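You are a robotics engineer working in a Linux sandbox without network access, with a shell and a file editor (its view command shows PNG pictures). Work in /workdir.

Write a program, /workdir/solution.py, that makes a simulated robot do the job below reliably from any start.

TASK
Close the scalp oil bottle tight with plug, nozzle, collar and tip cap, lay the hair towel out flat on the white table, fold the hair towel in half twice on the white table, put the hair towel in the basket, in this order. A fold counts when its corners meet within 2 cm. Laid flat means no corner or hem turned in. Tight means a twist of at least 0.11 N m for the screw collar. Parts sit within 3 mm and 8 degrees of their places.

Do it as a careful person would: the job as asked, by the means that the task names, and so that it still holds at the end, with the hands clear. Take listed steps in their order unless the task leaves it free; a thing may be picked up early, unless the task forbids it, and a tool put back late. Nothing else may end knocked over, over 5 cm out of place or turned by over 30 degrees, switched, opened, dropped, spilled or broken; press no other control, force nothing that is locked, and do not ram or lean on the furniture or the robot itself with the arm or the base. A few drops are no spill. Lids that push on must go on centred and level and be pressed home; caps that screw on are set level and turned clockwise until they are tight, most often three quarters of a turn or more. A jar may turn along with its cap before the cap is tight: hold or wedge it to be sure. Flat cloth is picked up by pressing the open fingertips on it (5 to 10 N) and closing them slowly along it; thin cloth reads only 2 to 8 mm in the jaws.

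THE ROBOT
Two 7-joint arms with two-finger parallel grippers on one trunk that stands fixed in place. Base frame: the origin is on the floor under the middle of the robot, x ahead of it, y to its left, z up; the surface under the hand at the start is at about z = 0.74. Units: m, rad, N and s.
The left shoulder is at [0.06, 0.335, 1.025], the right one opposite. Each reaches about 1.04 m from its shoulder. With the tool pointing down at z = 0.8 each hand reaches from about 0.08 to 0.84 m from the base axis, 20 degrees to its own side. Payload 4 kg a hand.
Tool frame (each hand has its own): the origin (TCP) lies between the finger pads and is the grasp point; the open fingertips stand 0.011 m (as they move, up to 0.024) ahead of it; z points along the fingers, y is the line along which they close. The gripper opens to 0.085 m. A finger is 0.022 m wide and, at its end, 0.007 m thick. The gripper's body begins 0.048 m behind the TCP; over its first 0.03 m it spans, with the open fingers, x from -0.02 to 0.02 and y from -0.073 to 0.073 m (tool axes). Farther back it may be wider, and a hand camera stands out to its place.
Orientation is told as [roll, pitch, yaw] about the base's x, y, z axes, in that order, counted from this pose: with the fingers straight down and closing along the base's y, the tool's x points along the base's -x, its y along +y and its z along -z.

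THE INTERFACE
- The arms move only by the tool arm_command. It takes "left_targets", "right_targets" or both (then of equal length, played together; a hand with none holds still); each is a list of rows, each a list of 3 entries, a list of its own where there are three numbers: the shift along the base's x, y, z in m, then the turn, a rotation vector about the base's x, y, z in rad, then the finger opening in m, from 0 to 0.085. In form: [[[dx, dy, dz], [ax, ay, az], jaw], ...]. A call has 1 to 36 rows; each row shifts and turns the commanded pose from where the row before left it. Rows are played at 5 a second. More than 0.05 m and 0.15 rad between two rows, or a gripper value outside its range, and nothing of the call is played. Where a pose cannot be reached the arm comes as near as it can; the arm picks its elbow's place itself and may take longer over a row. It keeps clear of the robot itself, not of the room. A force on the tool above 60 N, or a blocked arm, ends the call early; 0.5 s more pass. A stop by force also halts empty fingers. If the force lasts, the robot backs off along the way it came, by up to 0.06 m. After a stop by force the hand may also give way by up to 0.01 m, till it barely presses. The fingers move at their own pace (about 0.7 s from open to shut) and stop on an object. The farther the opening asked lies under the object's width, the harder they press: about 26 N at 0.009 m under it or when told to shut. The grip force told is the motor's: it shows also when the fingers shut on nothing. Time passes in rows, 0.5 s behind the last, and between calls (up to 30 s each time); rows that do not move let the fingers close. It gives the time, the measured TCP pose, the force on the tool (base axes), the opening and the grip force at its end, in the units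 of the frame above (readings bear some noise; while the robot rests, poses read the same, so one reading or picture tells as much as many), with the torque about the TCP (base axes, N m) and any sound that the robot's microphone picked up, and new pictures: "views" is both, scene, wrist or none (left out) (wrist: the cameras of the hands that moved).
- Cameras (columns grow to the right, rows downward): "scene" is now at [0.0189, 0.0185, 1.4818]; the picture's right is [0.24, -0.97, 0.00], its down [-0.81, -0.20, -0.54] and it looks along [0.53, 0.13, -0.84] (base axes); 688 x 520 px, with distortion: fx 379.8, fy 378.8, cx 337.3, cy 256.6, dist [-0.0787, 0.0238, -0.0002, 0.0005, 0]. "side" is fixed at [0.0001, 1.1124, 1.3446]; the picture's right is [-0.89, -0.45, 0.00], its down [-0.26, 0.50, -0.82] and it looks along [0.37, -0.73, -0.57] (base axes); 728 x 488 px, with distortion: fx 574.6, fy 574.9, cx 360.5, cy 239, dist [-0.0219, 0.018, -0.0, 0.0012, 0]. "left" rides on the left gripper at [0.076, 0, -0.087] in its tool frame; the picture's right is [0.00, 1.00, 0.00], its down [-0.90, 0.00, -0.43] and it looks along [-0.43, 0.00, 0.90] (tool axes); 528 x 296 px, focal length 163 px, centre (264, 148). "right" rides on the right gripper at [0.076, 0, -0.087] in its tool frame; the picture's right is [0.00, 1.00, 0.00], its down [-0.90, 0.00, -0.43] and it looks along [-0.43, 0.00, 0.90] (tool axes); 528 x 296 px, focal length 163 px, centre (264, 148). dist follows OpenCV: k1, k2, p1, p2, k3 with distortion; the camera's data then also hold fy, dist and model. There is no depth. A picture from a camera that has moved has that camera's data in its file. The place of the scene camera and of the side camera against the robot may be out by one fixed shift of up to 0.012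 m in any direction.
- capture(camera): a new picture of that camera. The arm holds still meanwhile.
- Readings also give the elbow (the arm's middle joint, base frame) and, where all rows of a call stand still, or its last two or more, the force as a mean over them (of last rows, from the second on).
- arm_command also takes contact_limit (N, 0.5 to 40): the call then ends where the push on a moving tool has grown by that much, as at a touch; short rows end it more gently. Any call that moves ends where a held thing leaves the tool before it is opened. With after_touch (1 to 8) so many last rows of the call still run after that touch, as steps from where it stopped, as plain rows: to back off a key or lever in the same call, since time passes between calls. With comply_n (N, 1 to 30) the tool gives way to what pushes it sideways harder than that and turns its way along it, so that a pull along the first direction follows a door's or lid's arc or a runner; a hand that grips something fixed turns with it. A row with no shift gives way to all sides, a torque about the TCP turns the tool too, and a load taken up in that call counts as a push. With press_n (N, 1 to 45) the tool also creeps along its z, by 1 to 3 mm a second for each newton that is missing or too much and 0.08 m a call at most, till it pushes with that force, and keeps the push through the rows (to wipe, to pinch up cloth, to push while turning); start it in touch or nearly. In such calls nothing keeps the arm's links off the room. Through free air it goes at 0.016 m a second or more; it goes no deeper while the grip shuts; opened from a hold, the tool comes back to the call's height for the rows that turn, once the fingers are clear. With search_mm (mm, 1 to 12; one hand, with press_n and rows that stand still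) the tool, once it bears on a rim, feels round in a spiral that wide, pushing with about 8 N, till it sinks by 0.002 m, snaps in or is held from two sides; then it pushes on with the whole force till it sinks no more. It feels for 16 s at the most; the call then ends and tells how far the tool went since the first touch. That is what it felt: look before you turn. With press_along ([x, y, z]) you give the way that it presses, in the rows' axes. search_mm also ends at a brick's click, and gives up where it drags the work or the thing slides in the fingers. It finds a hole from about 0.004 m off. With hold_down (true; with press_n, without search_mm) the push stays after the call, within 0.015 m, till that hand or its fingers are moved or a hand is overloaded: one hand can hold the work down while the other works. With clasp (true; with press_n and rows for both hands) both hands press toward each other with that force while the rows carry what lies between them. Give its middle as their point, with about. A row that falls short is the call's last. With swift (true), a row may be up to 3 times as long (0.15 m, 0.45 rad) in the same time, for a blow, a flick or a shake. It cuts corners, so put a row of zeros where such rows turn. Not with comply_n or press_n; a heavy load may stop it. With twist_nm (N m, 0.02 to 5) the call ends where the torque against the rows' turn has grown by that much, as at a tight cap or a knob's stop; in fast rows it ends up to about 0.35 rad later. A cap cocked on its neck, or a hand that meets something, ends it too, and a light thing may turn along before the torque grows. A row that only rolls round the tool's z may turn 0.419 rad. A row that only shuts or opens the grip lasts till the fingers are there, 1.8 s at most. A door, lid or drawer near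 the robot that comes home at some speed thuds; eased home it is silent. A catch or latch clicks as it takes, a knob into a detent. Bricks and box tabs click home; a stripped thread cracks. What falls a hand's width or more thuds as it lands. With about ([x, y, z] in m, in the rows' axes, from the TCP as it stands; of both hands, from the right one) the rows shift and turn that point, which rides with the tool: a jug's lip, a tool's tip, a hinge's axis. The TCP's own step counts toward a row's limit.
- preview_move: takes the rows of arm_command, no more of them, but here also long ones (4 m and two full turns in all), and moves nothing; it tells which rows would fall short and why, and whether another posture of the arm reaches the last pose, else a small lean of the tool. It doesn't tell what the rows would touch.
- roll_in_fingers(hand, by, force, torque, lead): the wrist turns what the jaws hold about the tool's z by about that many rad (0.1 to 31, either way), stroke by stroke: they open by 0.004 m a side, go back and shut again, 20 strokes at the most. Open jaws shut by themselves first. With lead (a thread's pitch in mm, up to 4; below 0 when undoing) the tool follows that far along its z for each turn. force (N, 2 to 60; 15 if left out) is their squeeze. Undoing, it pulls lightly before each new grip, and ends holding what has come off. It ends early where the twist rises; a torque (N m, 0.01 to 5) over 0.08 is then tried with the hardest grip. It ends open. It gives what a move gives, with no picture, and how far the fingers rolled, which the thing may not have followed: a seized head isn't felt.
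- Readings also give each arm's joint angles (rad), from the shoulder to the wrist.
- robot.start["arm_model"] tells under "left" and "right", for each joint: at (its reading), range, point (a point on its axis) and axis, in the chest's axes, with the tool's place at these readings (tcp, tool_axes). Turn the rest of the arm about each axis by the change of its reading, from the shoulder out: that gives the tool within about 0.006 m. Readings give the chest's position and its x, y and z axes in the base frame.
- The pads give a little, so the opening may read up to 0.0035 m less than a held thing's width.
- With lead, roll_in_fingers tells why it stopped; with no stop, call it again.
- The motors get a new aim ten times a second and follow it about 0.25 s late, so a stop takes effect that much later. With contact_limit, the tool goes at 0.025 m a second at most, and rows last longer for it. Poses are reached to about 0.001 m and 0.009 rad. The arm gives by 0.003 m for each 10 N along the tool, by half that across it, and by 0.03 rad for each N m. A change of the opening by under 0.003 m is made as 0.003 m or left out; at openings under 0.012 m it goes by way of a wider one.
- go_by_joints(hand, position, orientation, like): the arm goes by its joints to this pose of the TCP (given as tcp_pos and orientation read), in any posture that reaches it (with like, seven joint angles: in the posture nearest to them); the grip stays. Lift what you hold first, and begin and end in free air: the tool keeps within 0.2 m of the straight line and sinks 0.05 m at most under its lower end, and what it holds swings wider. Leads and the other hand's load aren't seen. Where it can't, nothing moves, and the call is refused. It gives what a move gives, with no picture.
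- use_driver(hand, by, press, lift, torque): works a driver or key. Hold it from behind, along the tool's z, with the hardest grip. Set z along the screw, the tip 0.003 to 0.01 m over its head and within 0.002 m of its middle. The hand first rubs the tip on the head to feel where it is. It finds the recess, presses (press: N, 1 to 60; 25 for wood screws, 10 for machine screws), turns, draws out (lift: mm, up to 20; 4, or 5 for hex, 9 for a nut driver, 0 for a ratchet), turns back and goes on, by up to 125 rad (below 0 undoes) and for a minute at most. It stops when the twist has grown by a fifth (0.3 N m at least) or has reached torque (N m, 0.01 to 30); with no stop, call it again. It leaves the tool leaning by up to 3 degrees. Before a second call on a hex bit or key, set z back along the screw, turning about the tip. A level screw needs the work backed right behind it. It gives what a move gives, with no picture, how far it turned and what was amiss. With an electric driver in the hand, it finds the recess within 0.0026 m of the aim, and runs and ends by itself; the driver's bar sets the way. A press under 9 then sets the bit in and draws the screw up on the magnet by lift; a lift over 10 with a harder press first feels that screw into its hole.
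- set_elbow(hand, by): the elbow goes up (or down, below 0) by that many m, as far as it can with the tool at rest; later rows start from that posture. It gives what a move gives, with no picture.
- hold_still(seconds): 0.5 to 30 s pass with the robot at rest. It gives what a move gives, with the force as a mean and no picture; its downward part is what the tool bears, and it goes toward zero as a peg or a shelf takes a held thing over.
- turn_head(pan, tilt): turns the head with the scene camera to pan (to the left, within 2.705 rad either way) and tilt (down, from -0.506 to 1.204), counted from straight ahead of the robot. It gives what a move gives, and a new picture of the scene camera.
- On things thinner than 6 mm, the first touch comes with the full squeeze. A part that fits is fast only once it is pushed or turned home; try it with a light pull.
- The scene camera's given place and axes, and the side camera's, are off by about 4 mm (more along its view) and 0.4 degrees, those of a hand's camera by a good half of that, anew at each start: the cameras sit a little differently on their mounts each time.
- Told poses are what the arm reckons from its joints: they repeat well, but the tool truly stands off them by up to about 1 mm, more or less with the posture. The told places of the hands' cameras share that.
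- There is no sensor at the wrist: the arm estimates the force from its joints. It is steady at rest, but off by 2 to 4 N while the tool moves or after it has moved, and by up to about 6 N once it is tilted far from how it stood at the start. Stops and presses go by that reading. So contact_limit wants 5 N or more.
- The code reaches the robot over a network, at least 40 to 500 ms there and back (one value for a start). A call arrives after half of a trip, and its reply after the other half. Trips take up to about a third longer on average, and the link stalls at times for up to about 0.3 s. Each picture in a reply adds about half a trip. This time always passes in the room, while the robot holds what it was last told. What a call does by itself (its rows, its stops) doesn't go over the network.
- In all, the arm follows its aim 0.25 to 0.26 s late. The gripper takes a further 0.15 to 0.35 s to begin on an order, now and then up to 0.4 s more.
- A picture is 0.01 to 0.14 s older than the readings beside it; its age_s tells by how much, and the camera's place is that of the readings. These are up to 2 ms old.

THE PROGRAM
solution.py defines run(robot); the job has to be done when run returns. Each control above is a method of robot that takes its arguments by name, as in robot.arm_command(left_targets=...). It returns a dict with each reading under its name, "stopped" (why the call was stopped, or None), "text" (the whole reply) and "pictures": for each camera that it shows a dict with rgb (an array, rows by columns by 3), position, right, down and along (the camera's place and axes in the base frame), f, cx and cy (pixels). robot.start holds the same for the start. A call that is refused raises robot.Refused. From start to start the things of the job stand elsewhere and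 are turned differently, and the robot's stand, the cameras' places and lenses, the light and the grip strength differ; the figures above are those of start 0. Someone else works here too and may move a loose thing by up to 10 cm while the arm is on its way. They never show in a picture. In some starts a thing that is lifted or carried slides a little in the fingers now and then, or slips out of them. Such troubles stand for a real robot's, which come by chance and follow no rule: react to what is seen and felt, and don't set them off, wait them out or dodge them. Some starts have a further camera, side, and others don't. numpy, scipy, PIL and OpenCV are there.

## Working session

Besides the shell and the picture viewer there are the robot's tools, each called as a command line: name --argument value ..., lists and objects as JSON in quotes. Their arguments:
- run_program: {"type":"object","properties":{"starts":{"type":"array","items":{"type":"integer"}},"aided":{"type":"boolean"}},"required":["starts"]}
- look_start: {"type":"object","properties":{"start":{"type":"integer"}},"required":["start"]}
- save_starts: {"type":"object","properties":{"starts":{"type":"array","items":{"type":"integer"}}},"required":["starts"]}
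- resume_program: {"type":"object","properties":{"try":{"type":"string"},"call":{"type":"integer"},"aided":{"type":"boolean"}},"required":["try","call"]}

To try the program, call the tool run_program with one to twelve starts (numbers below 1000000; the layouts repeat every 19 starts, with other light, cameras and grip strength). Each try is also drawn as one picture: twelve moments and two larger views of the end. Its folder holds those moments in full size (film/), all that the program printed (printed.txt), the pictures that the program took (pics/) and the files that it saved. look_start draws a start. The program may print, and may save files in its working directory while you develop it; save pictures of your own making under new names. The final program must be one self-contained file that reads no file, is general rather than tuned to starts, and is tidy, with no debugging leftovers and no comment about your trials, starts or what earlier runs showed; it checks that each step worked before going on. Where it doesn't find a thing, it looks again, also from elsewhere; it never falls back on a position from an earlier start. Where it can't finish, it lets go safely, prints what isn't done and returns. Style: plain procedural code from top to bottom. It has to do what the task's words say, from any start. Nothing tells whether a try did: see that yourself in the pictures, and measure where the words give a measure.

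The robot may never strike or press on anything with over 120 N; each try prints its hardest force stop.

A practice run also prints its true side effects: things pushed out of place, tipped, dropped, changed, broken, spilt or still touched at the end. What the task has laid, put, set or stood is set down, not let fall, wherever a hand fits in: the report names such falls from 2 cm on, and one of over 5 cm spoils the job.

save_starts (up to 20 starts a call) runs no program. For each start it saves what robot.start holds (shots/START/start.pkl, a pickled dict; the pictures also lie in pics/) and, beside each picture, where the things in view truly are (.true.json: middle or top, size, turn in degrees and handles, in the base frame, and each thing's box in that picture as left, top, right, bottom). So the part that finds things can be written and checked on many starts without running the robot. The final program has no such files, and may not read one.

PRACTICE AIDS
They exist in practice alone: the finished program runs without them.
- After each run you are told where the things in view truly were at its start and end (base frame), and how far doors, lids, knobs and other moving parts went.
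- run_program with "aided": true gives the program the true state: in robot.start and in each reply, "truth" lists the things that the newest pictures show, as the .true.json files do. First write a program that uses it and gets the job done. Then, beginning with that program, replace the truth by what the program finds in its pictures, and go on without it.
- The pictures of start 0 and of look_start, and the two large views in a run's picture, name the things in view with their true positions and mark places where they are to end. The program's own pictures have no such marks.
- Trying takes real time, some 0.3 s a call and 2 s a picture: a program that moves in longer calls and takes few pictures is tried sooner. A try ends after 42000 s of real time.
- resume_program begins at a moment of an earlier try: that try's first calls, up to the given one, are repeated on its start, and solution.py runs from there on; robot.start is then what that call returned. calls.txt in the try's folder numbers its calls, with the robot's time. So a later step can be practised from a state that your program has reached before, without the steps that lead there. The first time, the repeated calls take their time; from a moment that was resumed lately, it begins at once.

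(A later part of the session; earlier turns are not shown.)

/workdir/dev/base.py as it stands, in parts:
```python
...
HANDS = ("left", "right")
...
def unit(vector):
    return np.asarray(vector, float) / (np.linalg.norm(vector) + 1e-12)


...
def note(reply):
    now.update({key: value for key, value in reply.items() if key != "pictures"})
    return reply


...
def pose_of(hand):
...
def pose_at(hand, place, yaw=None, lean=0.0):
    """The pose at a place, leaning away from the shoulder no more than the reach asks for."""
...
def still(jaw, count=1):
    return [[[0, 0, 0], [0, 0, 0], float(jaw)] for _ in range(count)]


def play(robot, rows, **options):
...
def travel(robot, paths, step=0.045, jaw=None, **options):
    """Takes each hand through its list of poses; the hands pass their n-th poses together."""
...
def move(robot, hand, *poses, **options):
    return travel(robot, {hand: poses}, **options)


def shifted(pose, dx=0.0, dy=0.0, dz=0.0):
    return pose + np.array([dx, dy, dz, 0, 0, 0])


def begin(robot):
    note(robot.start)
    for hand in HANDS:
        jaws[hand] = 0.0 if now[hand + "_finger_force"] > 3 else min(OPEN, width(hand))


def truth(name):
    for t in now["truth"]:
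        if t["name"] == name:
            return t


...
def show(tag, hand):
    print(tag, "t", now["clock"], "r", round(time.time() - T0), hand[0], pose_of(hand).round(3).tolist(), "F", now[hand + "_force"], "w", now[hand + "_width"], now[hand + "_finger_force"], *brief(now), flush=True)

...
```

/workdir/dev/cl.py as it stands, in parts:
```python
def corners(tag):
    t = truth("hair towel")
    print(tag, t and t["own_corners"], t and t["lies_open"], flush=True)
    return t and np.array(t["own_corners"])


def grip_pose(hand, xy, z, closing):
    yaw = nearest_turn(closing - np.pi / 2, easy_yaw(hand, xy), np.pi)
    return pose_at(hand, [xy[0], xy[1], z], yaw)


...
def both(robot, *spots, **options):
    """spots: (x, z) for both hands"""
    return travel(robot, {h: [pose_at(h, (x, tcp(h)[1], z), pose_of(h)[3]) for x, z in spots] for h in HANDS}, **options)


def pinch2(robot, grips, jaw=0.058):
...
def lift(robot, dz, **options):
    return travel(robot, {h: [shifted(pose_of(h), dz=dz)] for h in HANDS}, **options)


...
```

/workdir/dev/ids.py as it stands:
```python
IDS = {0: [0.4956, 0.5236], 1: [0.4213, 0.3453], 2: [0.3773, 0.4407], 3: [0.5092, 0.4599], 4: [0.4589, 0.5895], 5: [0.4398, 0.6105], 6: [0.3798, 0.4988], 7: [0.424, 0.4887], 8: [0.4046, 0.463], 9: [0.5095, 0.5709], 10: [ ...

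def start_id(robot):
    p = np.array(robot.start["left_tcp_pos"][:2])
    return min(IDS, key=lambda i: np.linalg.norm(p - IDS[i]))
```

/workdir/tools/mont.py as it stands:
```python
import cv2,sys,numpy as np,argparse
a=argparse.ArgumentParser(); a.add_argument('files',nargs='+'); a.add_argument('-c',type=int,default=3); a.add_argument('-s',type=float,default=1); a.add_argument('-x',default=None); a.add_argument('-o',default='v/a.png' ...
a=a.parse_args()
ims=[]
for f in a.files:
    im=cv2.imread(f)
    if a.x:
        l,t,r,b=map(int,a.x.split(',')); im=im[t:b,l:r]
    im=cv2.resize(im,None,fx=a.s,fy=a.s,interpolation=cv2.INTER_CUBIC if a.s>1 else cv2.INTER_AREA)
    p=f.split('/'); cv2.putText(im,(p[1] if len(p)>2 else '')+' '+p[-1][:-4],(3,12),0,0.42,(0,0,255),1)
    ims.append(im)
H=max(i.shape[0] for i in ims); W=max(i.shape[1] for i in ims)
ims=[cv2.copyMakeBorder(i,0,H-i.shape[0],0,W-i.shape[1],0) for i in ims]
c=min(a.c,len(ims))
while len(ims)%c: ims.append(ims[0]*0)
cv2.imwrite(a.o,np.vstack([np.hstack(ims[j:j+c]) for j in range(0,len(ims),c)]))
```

View /workdir/v/a.png

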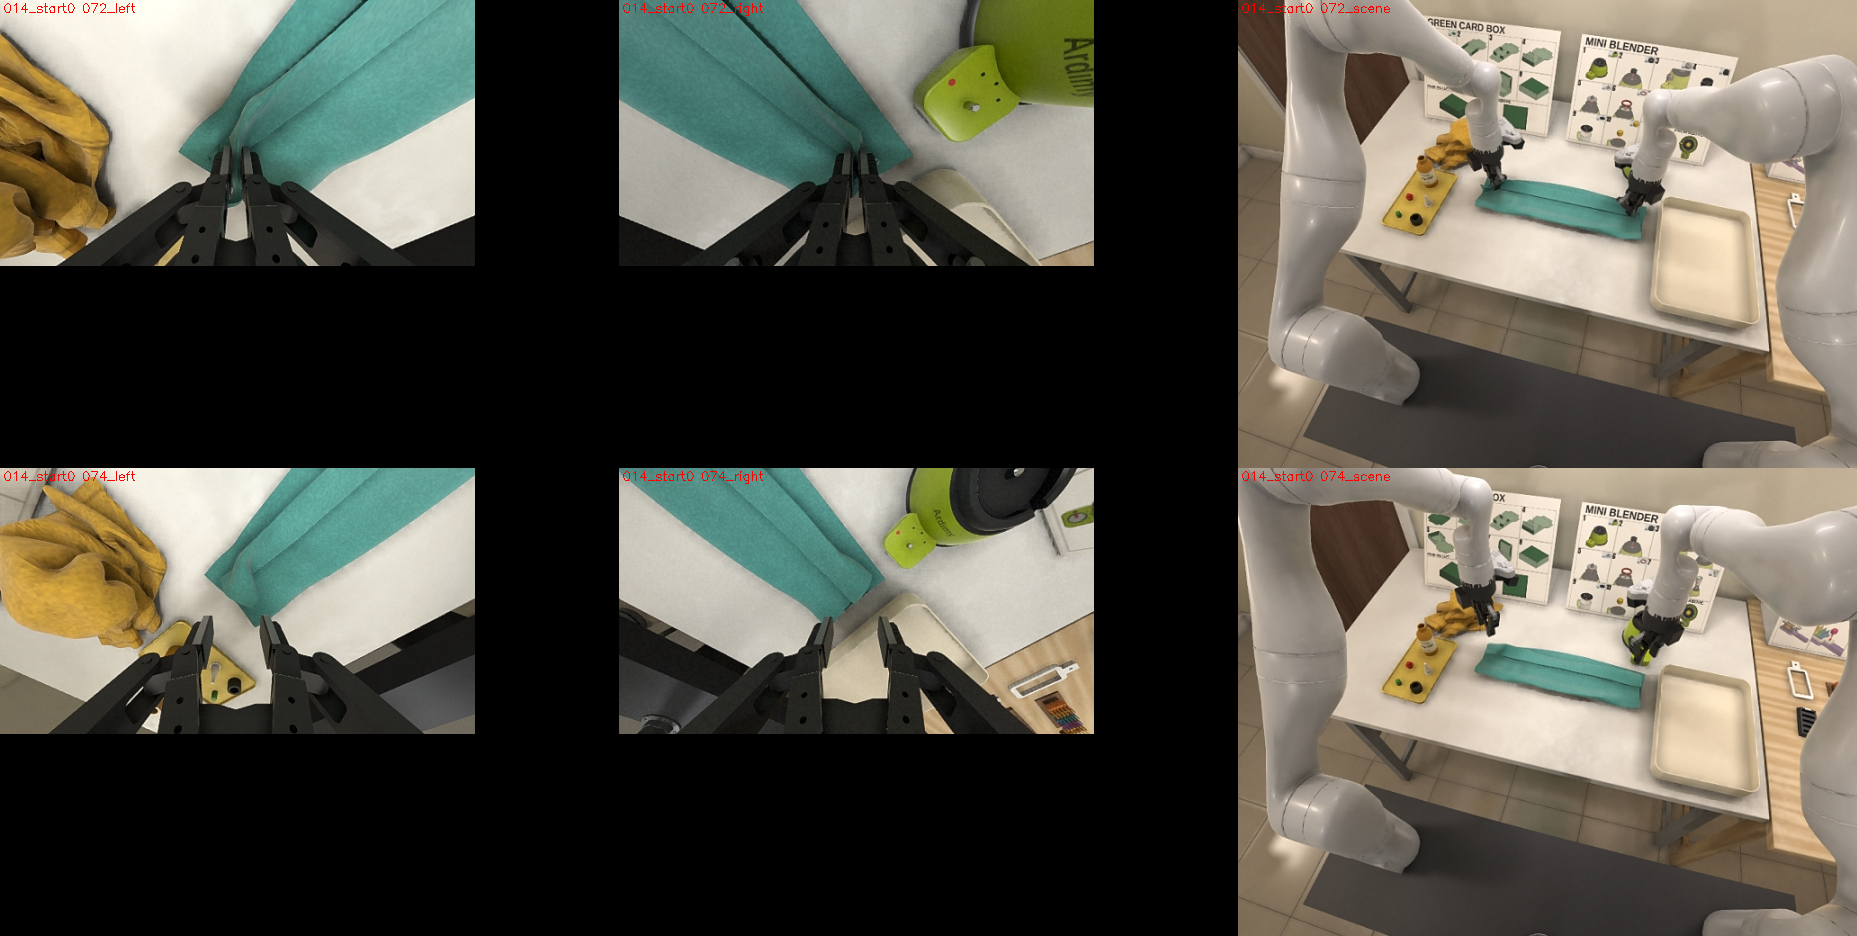

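```bash
cd /workdir; cat > dev/e4.py <<'E'

def run(robot):
    begin(robot)
    c = corners("flat")
    ml, mr = (c[2] + c[3])[:2] / 2, (c[0] + c[1])[:2] / 2
    u = unit(ml - mr)
    pinch2(robot, {"left": (ml - 0.025 * u, 0), "right": (mr + 0.025 * u, 0)})
    corners("p")
    x = ml[0]
    both(robot, (x, 0.86), (x - 0.01, 0.93), step=0.025, views="scene"); show("f", "left"); show("f", "right"); corners("hang")
    both(robot, (x - 0.03, 0.905), (x + 0.01, 0.89), (x + 0.06, 0.83), (x + 0.11, 0.785), (x + 0.135, 0.775), step=0.015, views="scene"); show("f", "left"); corners("laid")
    play(robot, {h: still(0.04) for h in HANDS}); corners("open")
    lift(robot, 0.1, views="both"); corners("up")
E
cat dev/base.py dev/ids.py dev/cl.py dev/e4.py > solution.py; tail -1 runs/013_start0/calls.txt
```

```text
44 124.3 s arm_command
```

resume_program --try "013_start0" --call 44 --aided true

```text
start 0: the program ran to its end; ended at 143 s after 6 calls; force stops 0; side effects: towel basket was pushed out of place; picture: runs/015_start0/film.png
truly, at the start (base frame, m): scalp oil bottle middle [0.564, 0.478, 0.794], turned -93.0 degrees; nozzle middle [0.492, 0.452, 0.763], turned -93.0 degrees; drip plug middle [0.496, 0.51, 0.753], turned -93.0 degrees; screw collar middle [0.431, 0.457, 0.753], turned -93.0 degrees; tip cap middle [0.436, 0.513, 0.752], turned -93.0 degrees; hair towel middle [0.529, 0.164, 0.766], its own corners [[0.596, 0.236, 0.743], [0.527, 0.178, 0.743], [0.398, 0.239, 0.743], [0.573, 0.116, 0.783]], 20% lying open; white table top [0.665, 0.172, 0.74], turned 90.0 degrees; towel basket top [0.495, -0.188, 0.744], turned -90.0 degrees; small yellow tray middle [0.504, 0.481, 0.745], turned -93.0 degrees; yellow t-shirt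 middle [0.722, 0.433, 0.772], its own corners (two of the hem, then the upper outer ends) [[0.801, 0.437, 0.741], [0.729, 0.429, 0.741], [0.673, 0.531, 0.741], [0.777, 0.356, 0.741]], the middle of its top edge [0.638, 0.456, 0.745], 21% lying open; basket middle [0.495, -0.188, 0.762], turned -90.0 degrees
truly, at the end (base frame, m): scalp oil bottle middle [0.564, 0.478, 0.794], turned -93.0 degrees; nozzle middle [0.492, 0.452, 0.763], turned -93.0 degrees; drip plug middle [0.496, 0.51, 0.753], turned -93.0 degrees; screw collar middle [0.431, 0.457, 0.753], turned -93.0 degrees; tip cap middle [0.436, 0.513, 0.752], turned -93.0 degrees; hair towel middle [0.542, 0.103, 0.747], its own corners [[0.489, -0.122, 0.744], [0.477, -0.121, 0.755], [0.469, 0.322, 0.75], [0.484, 0.323, 0.743]], 50% lying open; white table top [0.665, 0.172, 0.74], turned 90.0 degrees; towel basket top [0.495, -0.272, 0.744], turned -90.0 degrees; mini blender base middle [0.739, -0.103, 0.782], turned -90.0 degrees; yellow t-shirt middle [0.722, 0.433, 0.772], its own corners (two of the hem, then the upper outer ends) [[0.801, 0.437, 0.741], [0.729, 0.429, 0.741], [0.673, 0.531, 0.741], [0.777, 0.356, 0.741]], the middle of its top edge [0.638, 0.456, 0.745], 21% lying open; basket middle [0.495, -0.272, 0.762], turned -90.0 degrees; small yellow tray middle [0.504, 0.481, 0.745], turned -93.0 degrees; leaflet middle [0.924, -0.068, 0.873], turned -90.0 degrees; leaflet middle [0.924, 0.412, 0.873], turned -90.0 degrees
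flat [[0.623, -0.125, 0.743], [0.341, -0.118, 0.745], [0.335, 0.312, 0.749], [0.618, 0.331, 0.743]] 0.94
pinched t 133.6 r 115 l [0.477, 0.295, 0.768, -4.718, -0.002, -0.002] F [-0.3, 0.9, 6.3] w 0.0048 25.5
pinched t 133.6 r 115 r [0.484, -0.094, 0.767, -1.566, 0.001, -0.009] F [1.2, 0.2, 8.4] w 0.0044 26.2
p [[0.608, -0.124, 0.743], [0.362, -0.126, 0.745], [0.353, 0.325, 0.745], [0.598, 0.33, 0.743]] 0.89
f t 135.7 r 157 l [0.466, 0.295, 0.927, -4.718, -0.003, 0.002] F [-0.7, 2.1, -0.7] w 0.0044 25.7
f t 135.7 r 157 r [0.465, -0.096, 0.926, -1.565, -0.004, 0.002] F [0.7, -0.2, -1.0] w 0.0044 26.2
hang [[0.459, -0.125, 0.776], [0.419, -0.116, 0.782], [0.464, 0.328, 0.774], [0.478, 0.327, 0.776]] 0.17
f t 140.1 r 237 l [0.612, 0.295, 0.776, -4.717, 0.007, -0.0] F [-2.2, 1.7, 3.5] w 0.0048 26.2
laid [[0.497, -0.125, 0.744], [0.486, -0.124, 0.755], [0.484, 0.328, 0.751], [0.499, 0.327, 0.743]] 0.49
open [[0.489, -0.122, 0.744], [0.477, -0.121, 0.755], [0.469, 0.322, 0.75], [0.485, 0.323, 0.743]] 0.5
up [[0.489, -0.122, 0.744], [0.477, -0.121, 0.755], [0.469, 0.322, 0.75], [0.484, 0.323, 0.743]] 0.5
```

```bash
cd /workdir; python3 tools/mont.py $(ls runs/015_start0/pics/*.png | tail -n 5) -c 3 -s 0.9
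```

```text
(no output)
```

View /workdir/v/a.png

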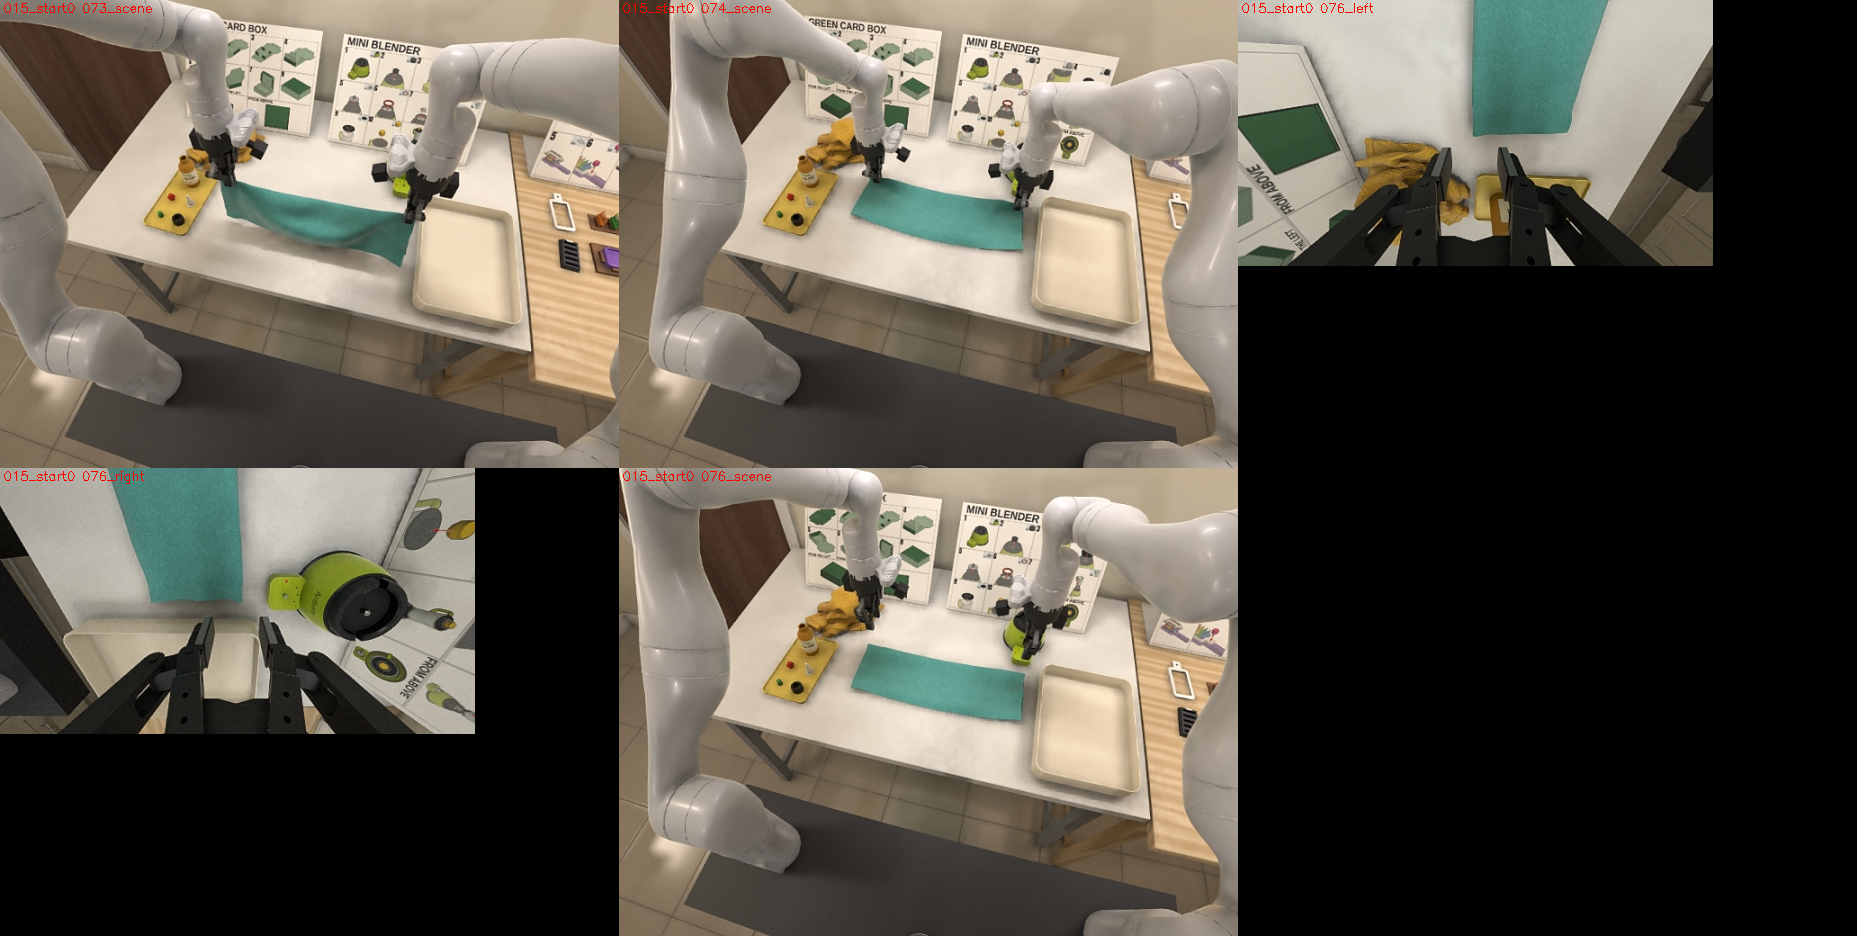

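```bash
cd /workdir
cat > dev/e4.py <<'E'

def run(robot):
    begin(robot)
    c = corners("once")
    mid = np.array([0.515, c[:, 1].mean()])
    h = "left"
    jaw = 0.08
    p = grip_pose(h, mid, 0.775, np.pi / 2)
    travel(robot, {"left": [shifted(p, dz=0.08), p], "right": [pose_at("right", (0.45, -0.3, 1.0))] * 2}, jaw=jaw)
    rows = still(jaw, 7) + [still(j)[0] for j in np.linspace(jaw, 0.028, 5)[1:]] + still(0, 1)
    play(robot, {h: rows}, press_n=10, views="wrist"); show("pinched", h); corners("p")
    move(robot, h, shifted(p, dz=0.12), shifted(p, dy=-0.02, dz=0.235), step=0.025, views="both"); show("hang", h); corners("hang")
    note(robot.capture(camera="side"))
    move(robot, h, *[shifted(p, dy=dy, dz=dz) for dy, dz in ((-0.08, 0.21), (-0.04, 0.195), (0.04, 0.11), (0.13, 0.03), (0.16, 0.008))], step=0.015, views="scene"); show("laid", h); corners("laid")
    play(robot, {h: still(0.05)}); corners("open")
    move(robot, h, shifted(pose_of(h), dz=0.12), views="both"); corners("up")
E
cat dev/base.py dev/ids.py dev/cl.py dev/e4.py > solution.py; tail -1 runs/015_start0/calls.txt
```

```text
50 143.0 s arm_command
```

resume_program --try "015_start0" --call 50 --aided true

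```text
start 0: the program ran to its end; ended at 165 s after 7 calls; force stops 0; side effects: towel basket was pushed out of place; picture: runs/016_start0/film.png
truly, at the start (base frame, m): scalp oil bottle middle [0.564, 0.478, 0.794], turned -93.0 degrees; nozzle middle [0.492, 0.452, 0.763], turned -93.0 degrees; drip plug middle [0.496, 0.51, 0.753], turned -93.0 degrees; screw collar middle [0.431, 0.457, 0.753], turned -93.0 degrees; tip cap middle [0.436, 0.513, 0.752], turned -93.0 degrees; hair towel middle [0.529, 0.164, 0.766], its own corners [[0.596, 0.236, 0.743], [0.527, 0.178, 0.743], [0.398, 0.239, 0.743], [0.573, 0.116, 0.783]], 20% lying open; white table top [0.665, 0.172, 0.74], turned 90.0 degrees; towel basket top [0.495, -0.188, 0.744], turned -90.0 degrees; small yellow tray middle [0.504, 0.481, 0.745], turned -93.0 degrees; yellow t-shirt middle [0.722, 0.433, 0.772], its own corners (two of the hem, then the upper outer ends) [[0.801, 0.437, 0.741], [0.729, 0.429, 0.741], [0.673, 0.531, 0.741], [0.777, 0.356, 0.741]], the middle of its top edge [0.638, 0.456, 0.745], 21% lying open; basket middle [0.495, -0.188, 0.762], turned -90.0 degrees
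truly, at the end (base frame, m): scalp oil bottle middle [0.564, 0.478, 0.794], turned -93.0 degrees; nozzle middle [0.492, 0.452, 0.763], turned -93.0 degrees; drip plug middle [0.496, 0.51, 0.753], turned -93.0 degrees; screw collar middle [0.431, 0.457, 0.753], turned -93.0 degrees; tip cap middle [0.436, 0.513, 0.752], turned -93.0 degrees; hair towel middle [0.532, 0.169, 0.752], its own corners [[0.478, 0.061, 0.75], [0.465, 0.057, 0.758], [0.429, 0.098, 0.746], [0.475, 0.045, 0.743]], 29% lying open; white table top [0.665, 0.172, 0.74], turned 90.0 degrees; towel basket top [0.495, -0.272, 0.744], turned -90.0 degrees; basket middle [0.495, -0.272, 0.762], turned -90.0 degrees; small yellow tray middle [0.504, 0.481, 0.745], turned -93.0 degrees; yellow t-shirt middle [0.722, 0.433, 0.772], its own corners (two of the hem, then the upper outer ends) [[0.801, 0.437, 0.741], [0.729, 0.429, 0.741], [0.673, 0.531, 0.741], [0.777, 0.356, 0.741]], the middle of its top edge [0.638, 0.456, 0.745], 21% lying open; brush cushion middle [0.583, -0.547, 0.746], turned -5.0 degrees; mini blender base middle [0.739, -0.103, 0.782], turned -90.0 degrees; leaflet middle [0.924, 0.412, 0.873], turned -90.0 degrees; brush frame middle [0.723, -0.547, 0.744], turned 2.0 degrees
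once [[0.489, -0.122, 0.744], [0.477, -0.121, 0.755], [0.469, 0.322, 0.75], [0.484, 0.323, 0.743]] 0.5
pinched t 151.7 r 307 l [0.518, 0.099, 0.771, -3.134, -0.005, -0.007] F [-0.1, 1.7, 10.3] w 0.0104 24.1
p [[0.478, -0.09, 0.744], [0.466, -0.088, 0.754], [0.459, 0.288, 0.75], [0.474, 0.29, 0.743]] 0.43
hang t 154.5 r 346 l [0.512, 0.081, 1.004, -3.143, 0.002, 0.006] F [-0.7, 1.2, -0.8] w 0.0092 21.3
hang [[0.475, 0.051, 0.788], [0.46, 0.035, 0.794], [0.45, 0.12, 0.794], [0.471, 0.068, 0.763]] 0.08
laid t 161.2 r 426 l [0.516, 0.26, 0.783, -3.145, -0.003, -0.005] F [0.5, 0.7, 3.0] w 0.0092 20.8
laid [[0.475, 0.069, 0.75], [0.462, 0.066, 0.757], [0.428, 0.108, 0.746], [0.472, 0.053, 0.743]] 0.26
open [[0.478, 0.061, 0.75], [0.465, 0.057, 0.758], [0.429, 0.098, 0.746], [0.475, 0.045, 0.743]] 0.29
up [[0.478, 0.061, 0.75], [0.465, 0.057, 0.758], [0.429, 0.098, 0.746], [0.475, 0.045, 0.743]] 0.29
```

```bash
cd /workdir; python3 tools/mont.py $(ls runs/016_start0/pics/*.png | tail -n 7 | sed 2d) -c 3 -s 0.9
```

```text
(no output)
```

View /workdir/v/a.png

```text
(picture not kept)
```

```bash
cd /workdir
cat > dev/e4.py <<'E'

def spread(c):
    return round(max(np.linalg.norm(a[:2] - b[:2]) for a in c for b in c), 4)


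def pinch1(robot, h, xy, closing, jaw, press, z=0.775):
    p = grip_pose(h, xy, z, closing)
    move(robot, h, shifted(p, dz=0.08), p, jaw=jaw)
    rows = still(jaw, 7) + [still(j)[0] for j in np.linspace(jaw, 0.034, 5)[1:]] + still(0, 1)
    play(robot, {h: rows}, press_n=press, views="wrist"); show("pinched", h); corners("p")
    return p


def run(robot):
    begin(robot)
    c = corners("once")
    h = "left"
    move(robot, "right", pose_at("right", (0.45, -0.3, 1.0)))
    p = pinch1(robot, h, (0.48, c[:, 1].mean() - 0.005), np.pi / 2, 0.08, 10)
    move(robot, h, shifted(p, dz=0.12), shifted(p, dy=-0.05, dz=0.25), step=0.025, views="scene"); show("hang", h); corners("hang")
    note(robot.capture(camera="side"))
    move(robot, h, *[shifted(p, dy=dy, dz=dz) for dy, dz in ((-0.12, 0.23), (-0.06, 0.195), (0.02, 0.11), (0.11, 0.03), (0.15, 0.008))], step=0.015); show("laid", h); corners("laid")
    play(robot, {h: still(0.05)})
    move(robot, h, shifted(pose_of(h), dx=-0.05, dz=0.15), views="both"); c = corners("up"); print(spread(c))
    m = truth("hair towel")["centre"]
    p = pinch1(robot, h, m[:2], 0, 0.085, 12, 0.782)
    move(robot, h, shifted(p, dz=0.12), step=0.025, views="scene"); show("hang", h); corners("hang")
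    note(robot.capture(camera="side"))
    move(robot, h, shifted(p, dy=-0.05, dz=0.12), shifted(p, dy=-0.05, dz=0.0), step=0.02); show("down", h); corners("down")
    play(robot, {h: still(0.05) + still(0.085)})
    move(robot, h, shifted(pose_of(h), dz=0.15), views="scene"); c = corners("up"); print(spread(c))
E
cat dev/base.py dev/ids.py dev/cl.py dev/e4.py > solution.py
```

```text
(no output)
```

resume_program --try "015_start0" --call 50 --aided true

```text
start 0: the program ran to its end; ended at 187 s after 15 calls; force stops 0; side effects: towel basket was pushed out of place; picture: runs/017_start0/film.png
truly, at the start (base frame, m): scalp oil bottle middle [0.564, 0.478, 0.794], turned -93.0 degrees; nozzle middle [0.492, 0.452, 0.763], turned -93.0 degrees; drip plug middle [0.496, 0.51, 0.753], turned -93.0 degrees; screw collar middle [0.431, 0.457, 0.753], turned -93.0 degrees; tip cap middle [0.436, 0.513, 0.752], turned -93.0 degrees; hair towel middle [0.529, 0.164, 0.766], its own corners [[0.596, 0.236, 0.743], [0.527, 0.178, 0.743], [0.398, 0.239, 0.743], [0.573, 0.116, 0.783]], 20% lying open; white table top [0.665, 0.172, 0.74], turned 90.0 degrees; towel basket top [0.495, -0.188, 0.744], turned -90.0 degrees; small yellow tray middle [0.504, 0.481, 0.745], turned -93.0 degrees; yellow t-shirt middle [0.722, 0.433, 0.772], its own corners (two of the hem, then the upper outer ends) [[0.801, 0.437, 0.741], [0.729, 0.429, 0.741], [0.673, 0.531, 0.741], [0.777, 0.356, 0.741]], the middle of its top edge [0.638, 0.456, 0.745], 21% lying open; basket middle [0.495, -0.188, 0.762], turned -90.0 degrees
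truly, at the end (base frame, m): scalp oil bottle middle [0.564, 0.478, 0.794], turned -93.0 degrees; nozzle middle [0.492, 0.452, 0.763], turned -93.0 degrees; drip plug middle [0.496, 0.51, 0.753], turned -93.0 degrees; screw collar middle [0.431, 0.457, 0.753], turned -93.0 degrees; tip cap middle [0.436, 0.513, 0.752], turned -93.0 degrees; hair towel middle [0.515, 0.098, 0.757], its own corners [[0.443, 0.02, 0.759], [0.433, 0.019, 0.766], [0.439, 0.034, 0.743], [0.431, -0.004, 0.743]], 24% lying open; white table top [0.665, 0.172, 0.74], turned 90.0 degrees; towel basket top [0.495, -0.272, 0.744], turned -90.0 degrees; basket middle [0.495, -0.272, 0.762], turned -90.0 degrees; mini blender base middle [0.739, -0.103, 0.782], turned -90.0 degrees; brush cushion middle [0.583, -0.547, 0.746], turned -5.0 degrees; yellow t-shirt middle [0.722, 0.433, 0.772], its own corners (two of the hem, then the upper outer ends) [[0.801, 0.437, 0.741], [0.729, 0.429, 0.741], [0.673, 0.531, 0.741], [0.777, 0.356, 0.741]], the middle of its top edge [0.638, 0.456, 0.745], 21% lying open; small yellow tray middle [0.504, 0.481, 0.745], turned -93.0 degrees; leaflet middle [0.924, -0.068, 0.873], turned -90.0 degrees; brush frame middle [0.723, -0.547, 0.744], turned 2.0 degrees
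once [[0.489, -0.122, 0.744], [0.477, -0.121, 0.755], [0.469, 0.322, 0.75], [0.484, 0.323, 0.743]] 0.5
pinched t 155.5 r 108 l [0.483, 0.096, 0.771, -3.138, -0.004, -0.014] F [2.6, 3.1, 9.3] w 0.0144 22.4
p [[0.463, -0.092, 0.744], [0.452, -0.089, 0.754], [0.444, 0.293, 0.749], [0.459, 0.296, 0.743]] 0.46
hang t 158.5 r 144 l [0.477, 0.046, 1.021, -3.146, 0.005, 0.014] F [0.3, -0.8, -1.6] w 0.0137 21.0
hang [[0.444, 0.009, 0.812], [0.45, -0.01, 0.818], [0.413, 0.017, 0.807], [0.426, 0.019, 0.779]] 0.1
laid t 165.8 r 216 l [0.48, 0.246, 0.783, -3.141, -0.002, -0.005] F [1.3, -0.1, 0.8] w 0.014 20.9
laid [[0.439, 0.066, 0.755], [0.429, 0.069, 0.76], [0.398, 0.077, 0.744], [0.434, 0.033, 0.743]] 0.28
up [[0.44, 0.063, 0.755], [0.43, 0.065, 0.761], [0.399, 0.074, 0.744], [0.436, 0.031, 0.743]] 0.29
0.0567
pinched t 178.1 r 344 l [0.516, 0.143, 0.778, -4.716, 0.001, -0.007] F [-1.0, -1.0, 13.8] w 0.0216 20.9
p [[0.455, 0.073, 0.754], [0.446, 0.078, 0.758], [0.421, 0.084, 0.744], [0.447, 0.041, 0.743]] 0.22
hang t 180.1 r 380 l [0.513, 0.148, 0.894, -4.707, 0.009, 0.003] F [0.2, 3.5, -0.7] w 0.0189 20.8
hang [[0.462, 0.081, 0.837], [0.452, 0.081, 0.843], [0.496, 0.086, 0.772], [0.455, 0.059, 0.811]] 0.16
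down t 182.9 r 435 l [0.514, 0.096, 0.785, -4.71, -0.002, -0.0] F [-2.0, 1.6, 8.7] w 0.0189 20.0
down [[0.453, 0.032, 0.759], [0.443, 0.034, 0.765], [0.453, 0.045, 0.743], [0.435, 0.012, 0.743]] 0.19
up [[0.443, 0.02, 0.759], [0.433, 0.019, 0.766], [0.439, 0.034, 0.743], [0.431, -0.004, 0.743]] 0.24
0.0388
```

```bash
cd /workdir; R=$(ls -d runs/* | tail -1); python3 tools/mont.py $(ls $R/pics/*{scene,side}.png | sort | tail -n 6) -c 3 -s 1.3 -x 130,40,520,330
```

```text
(no output)
```

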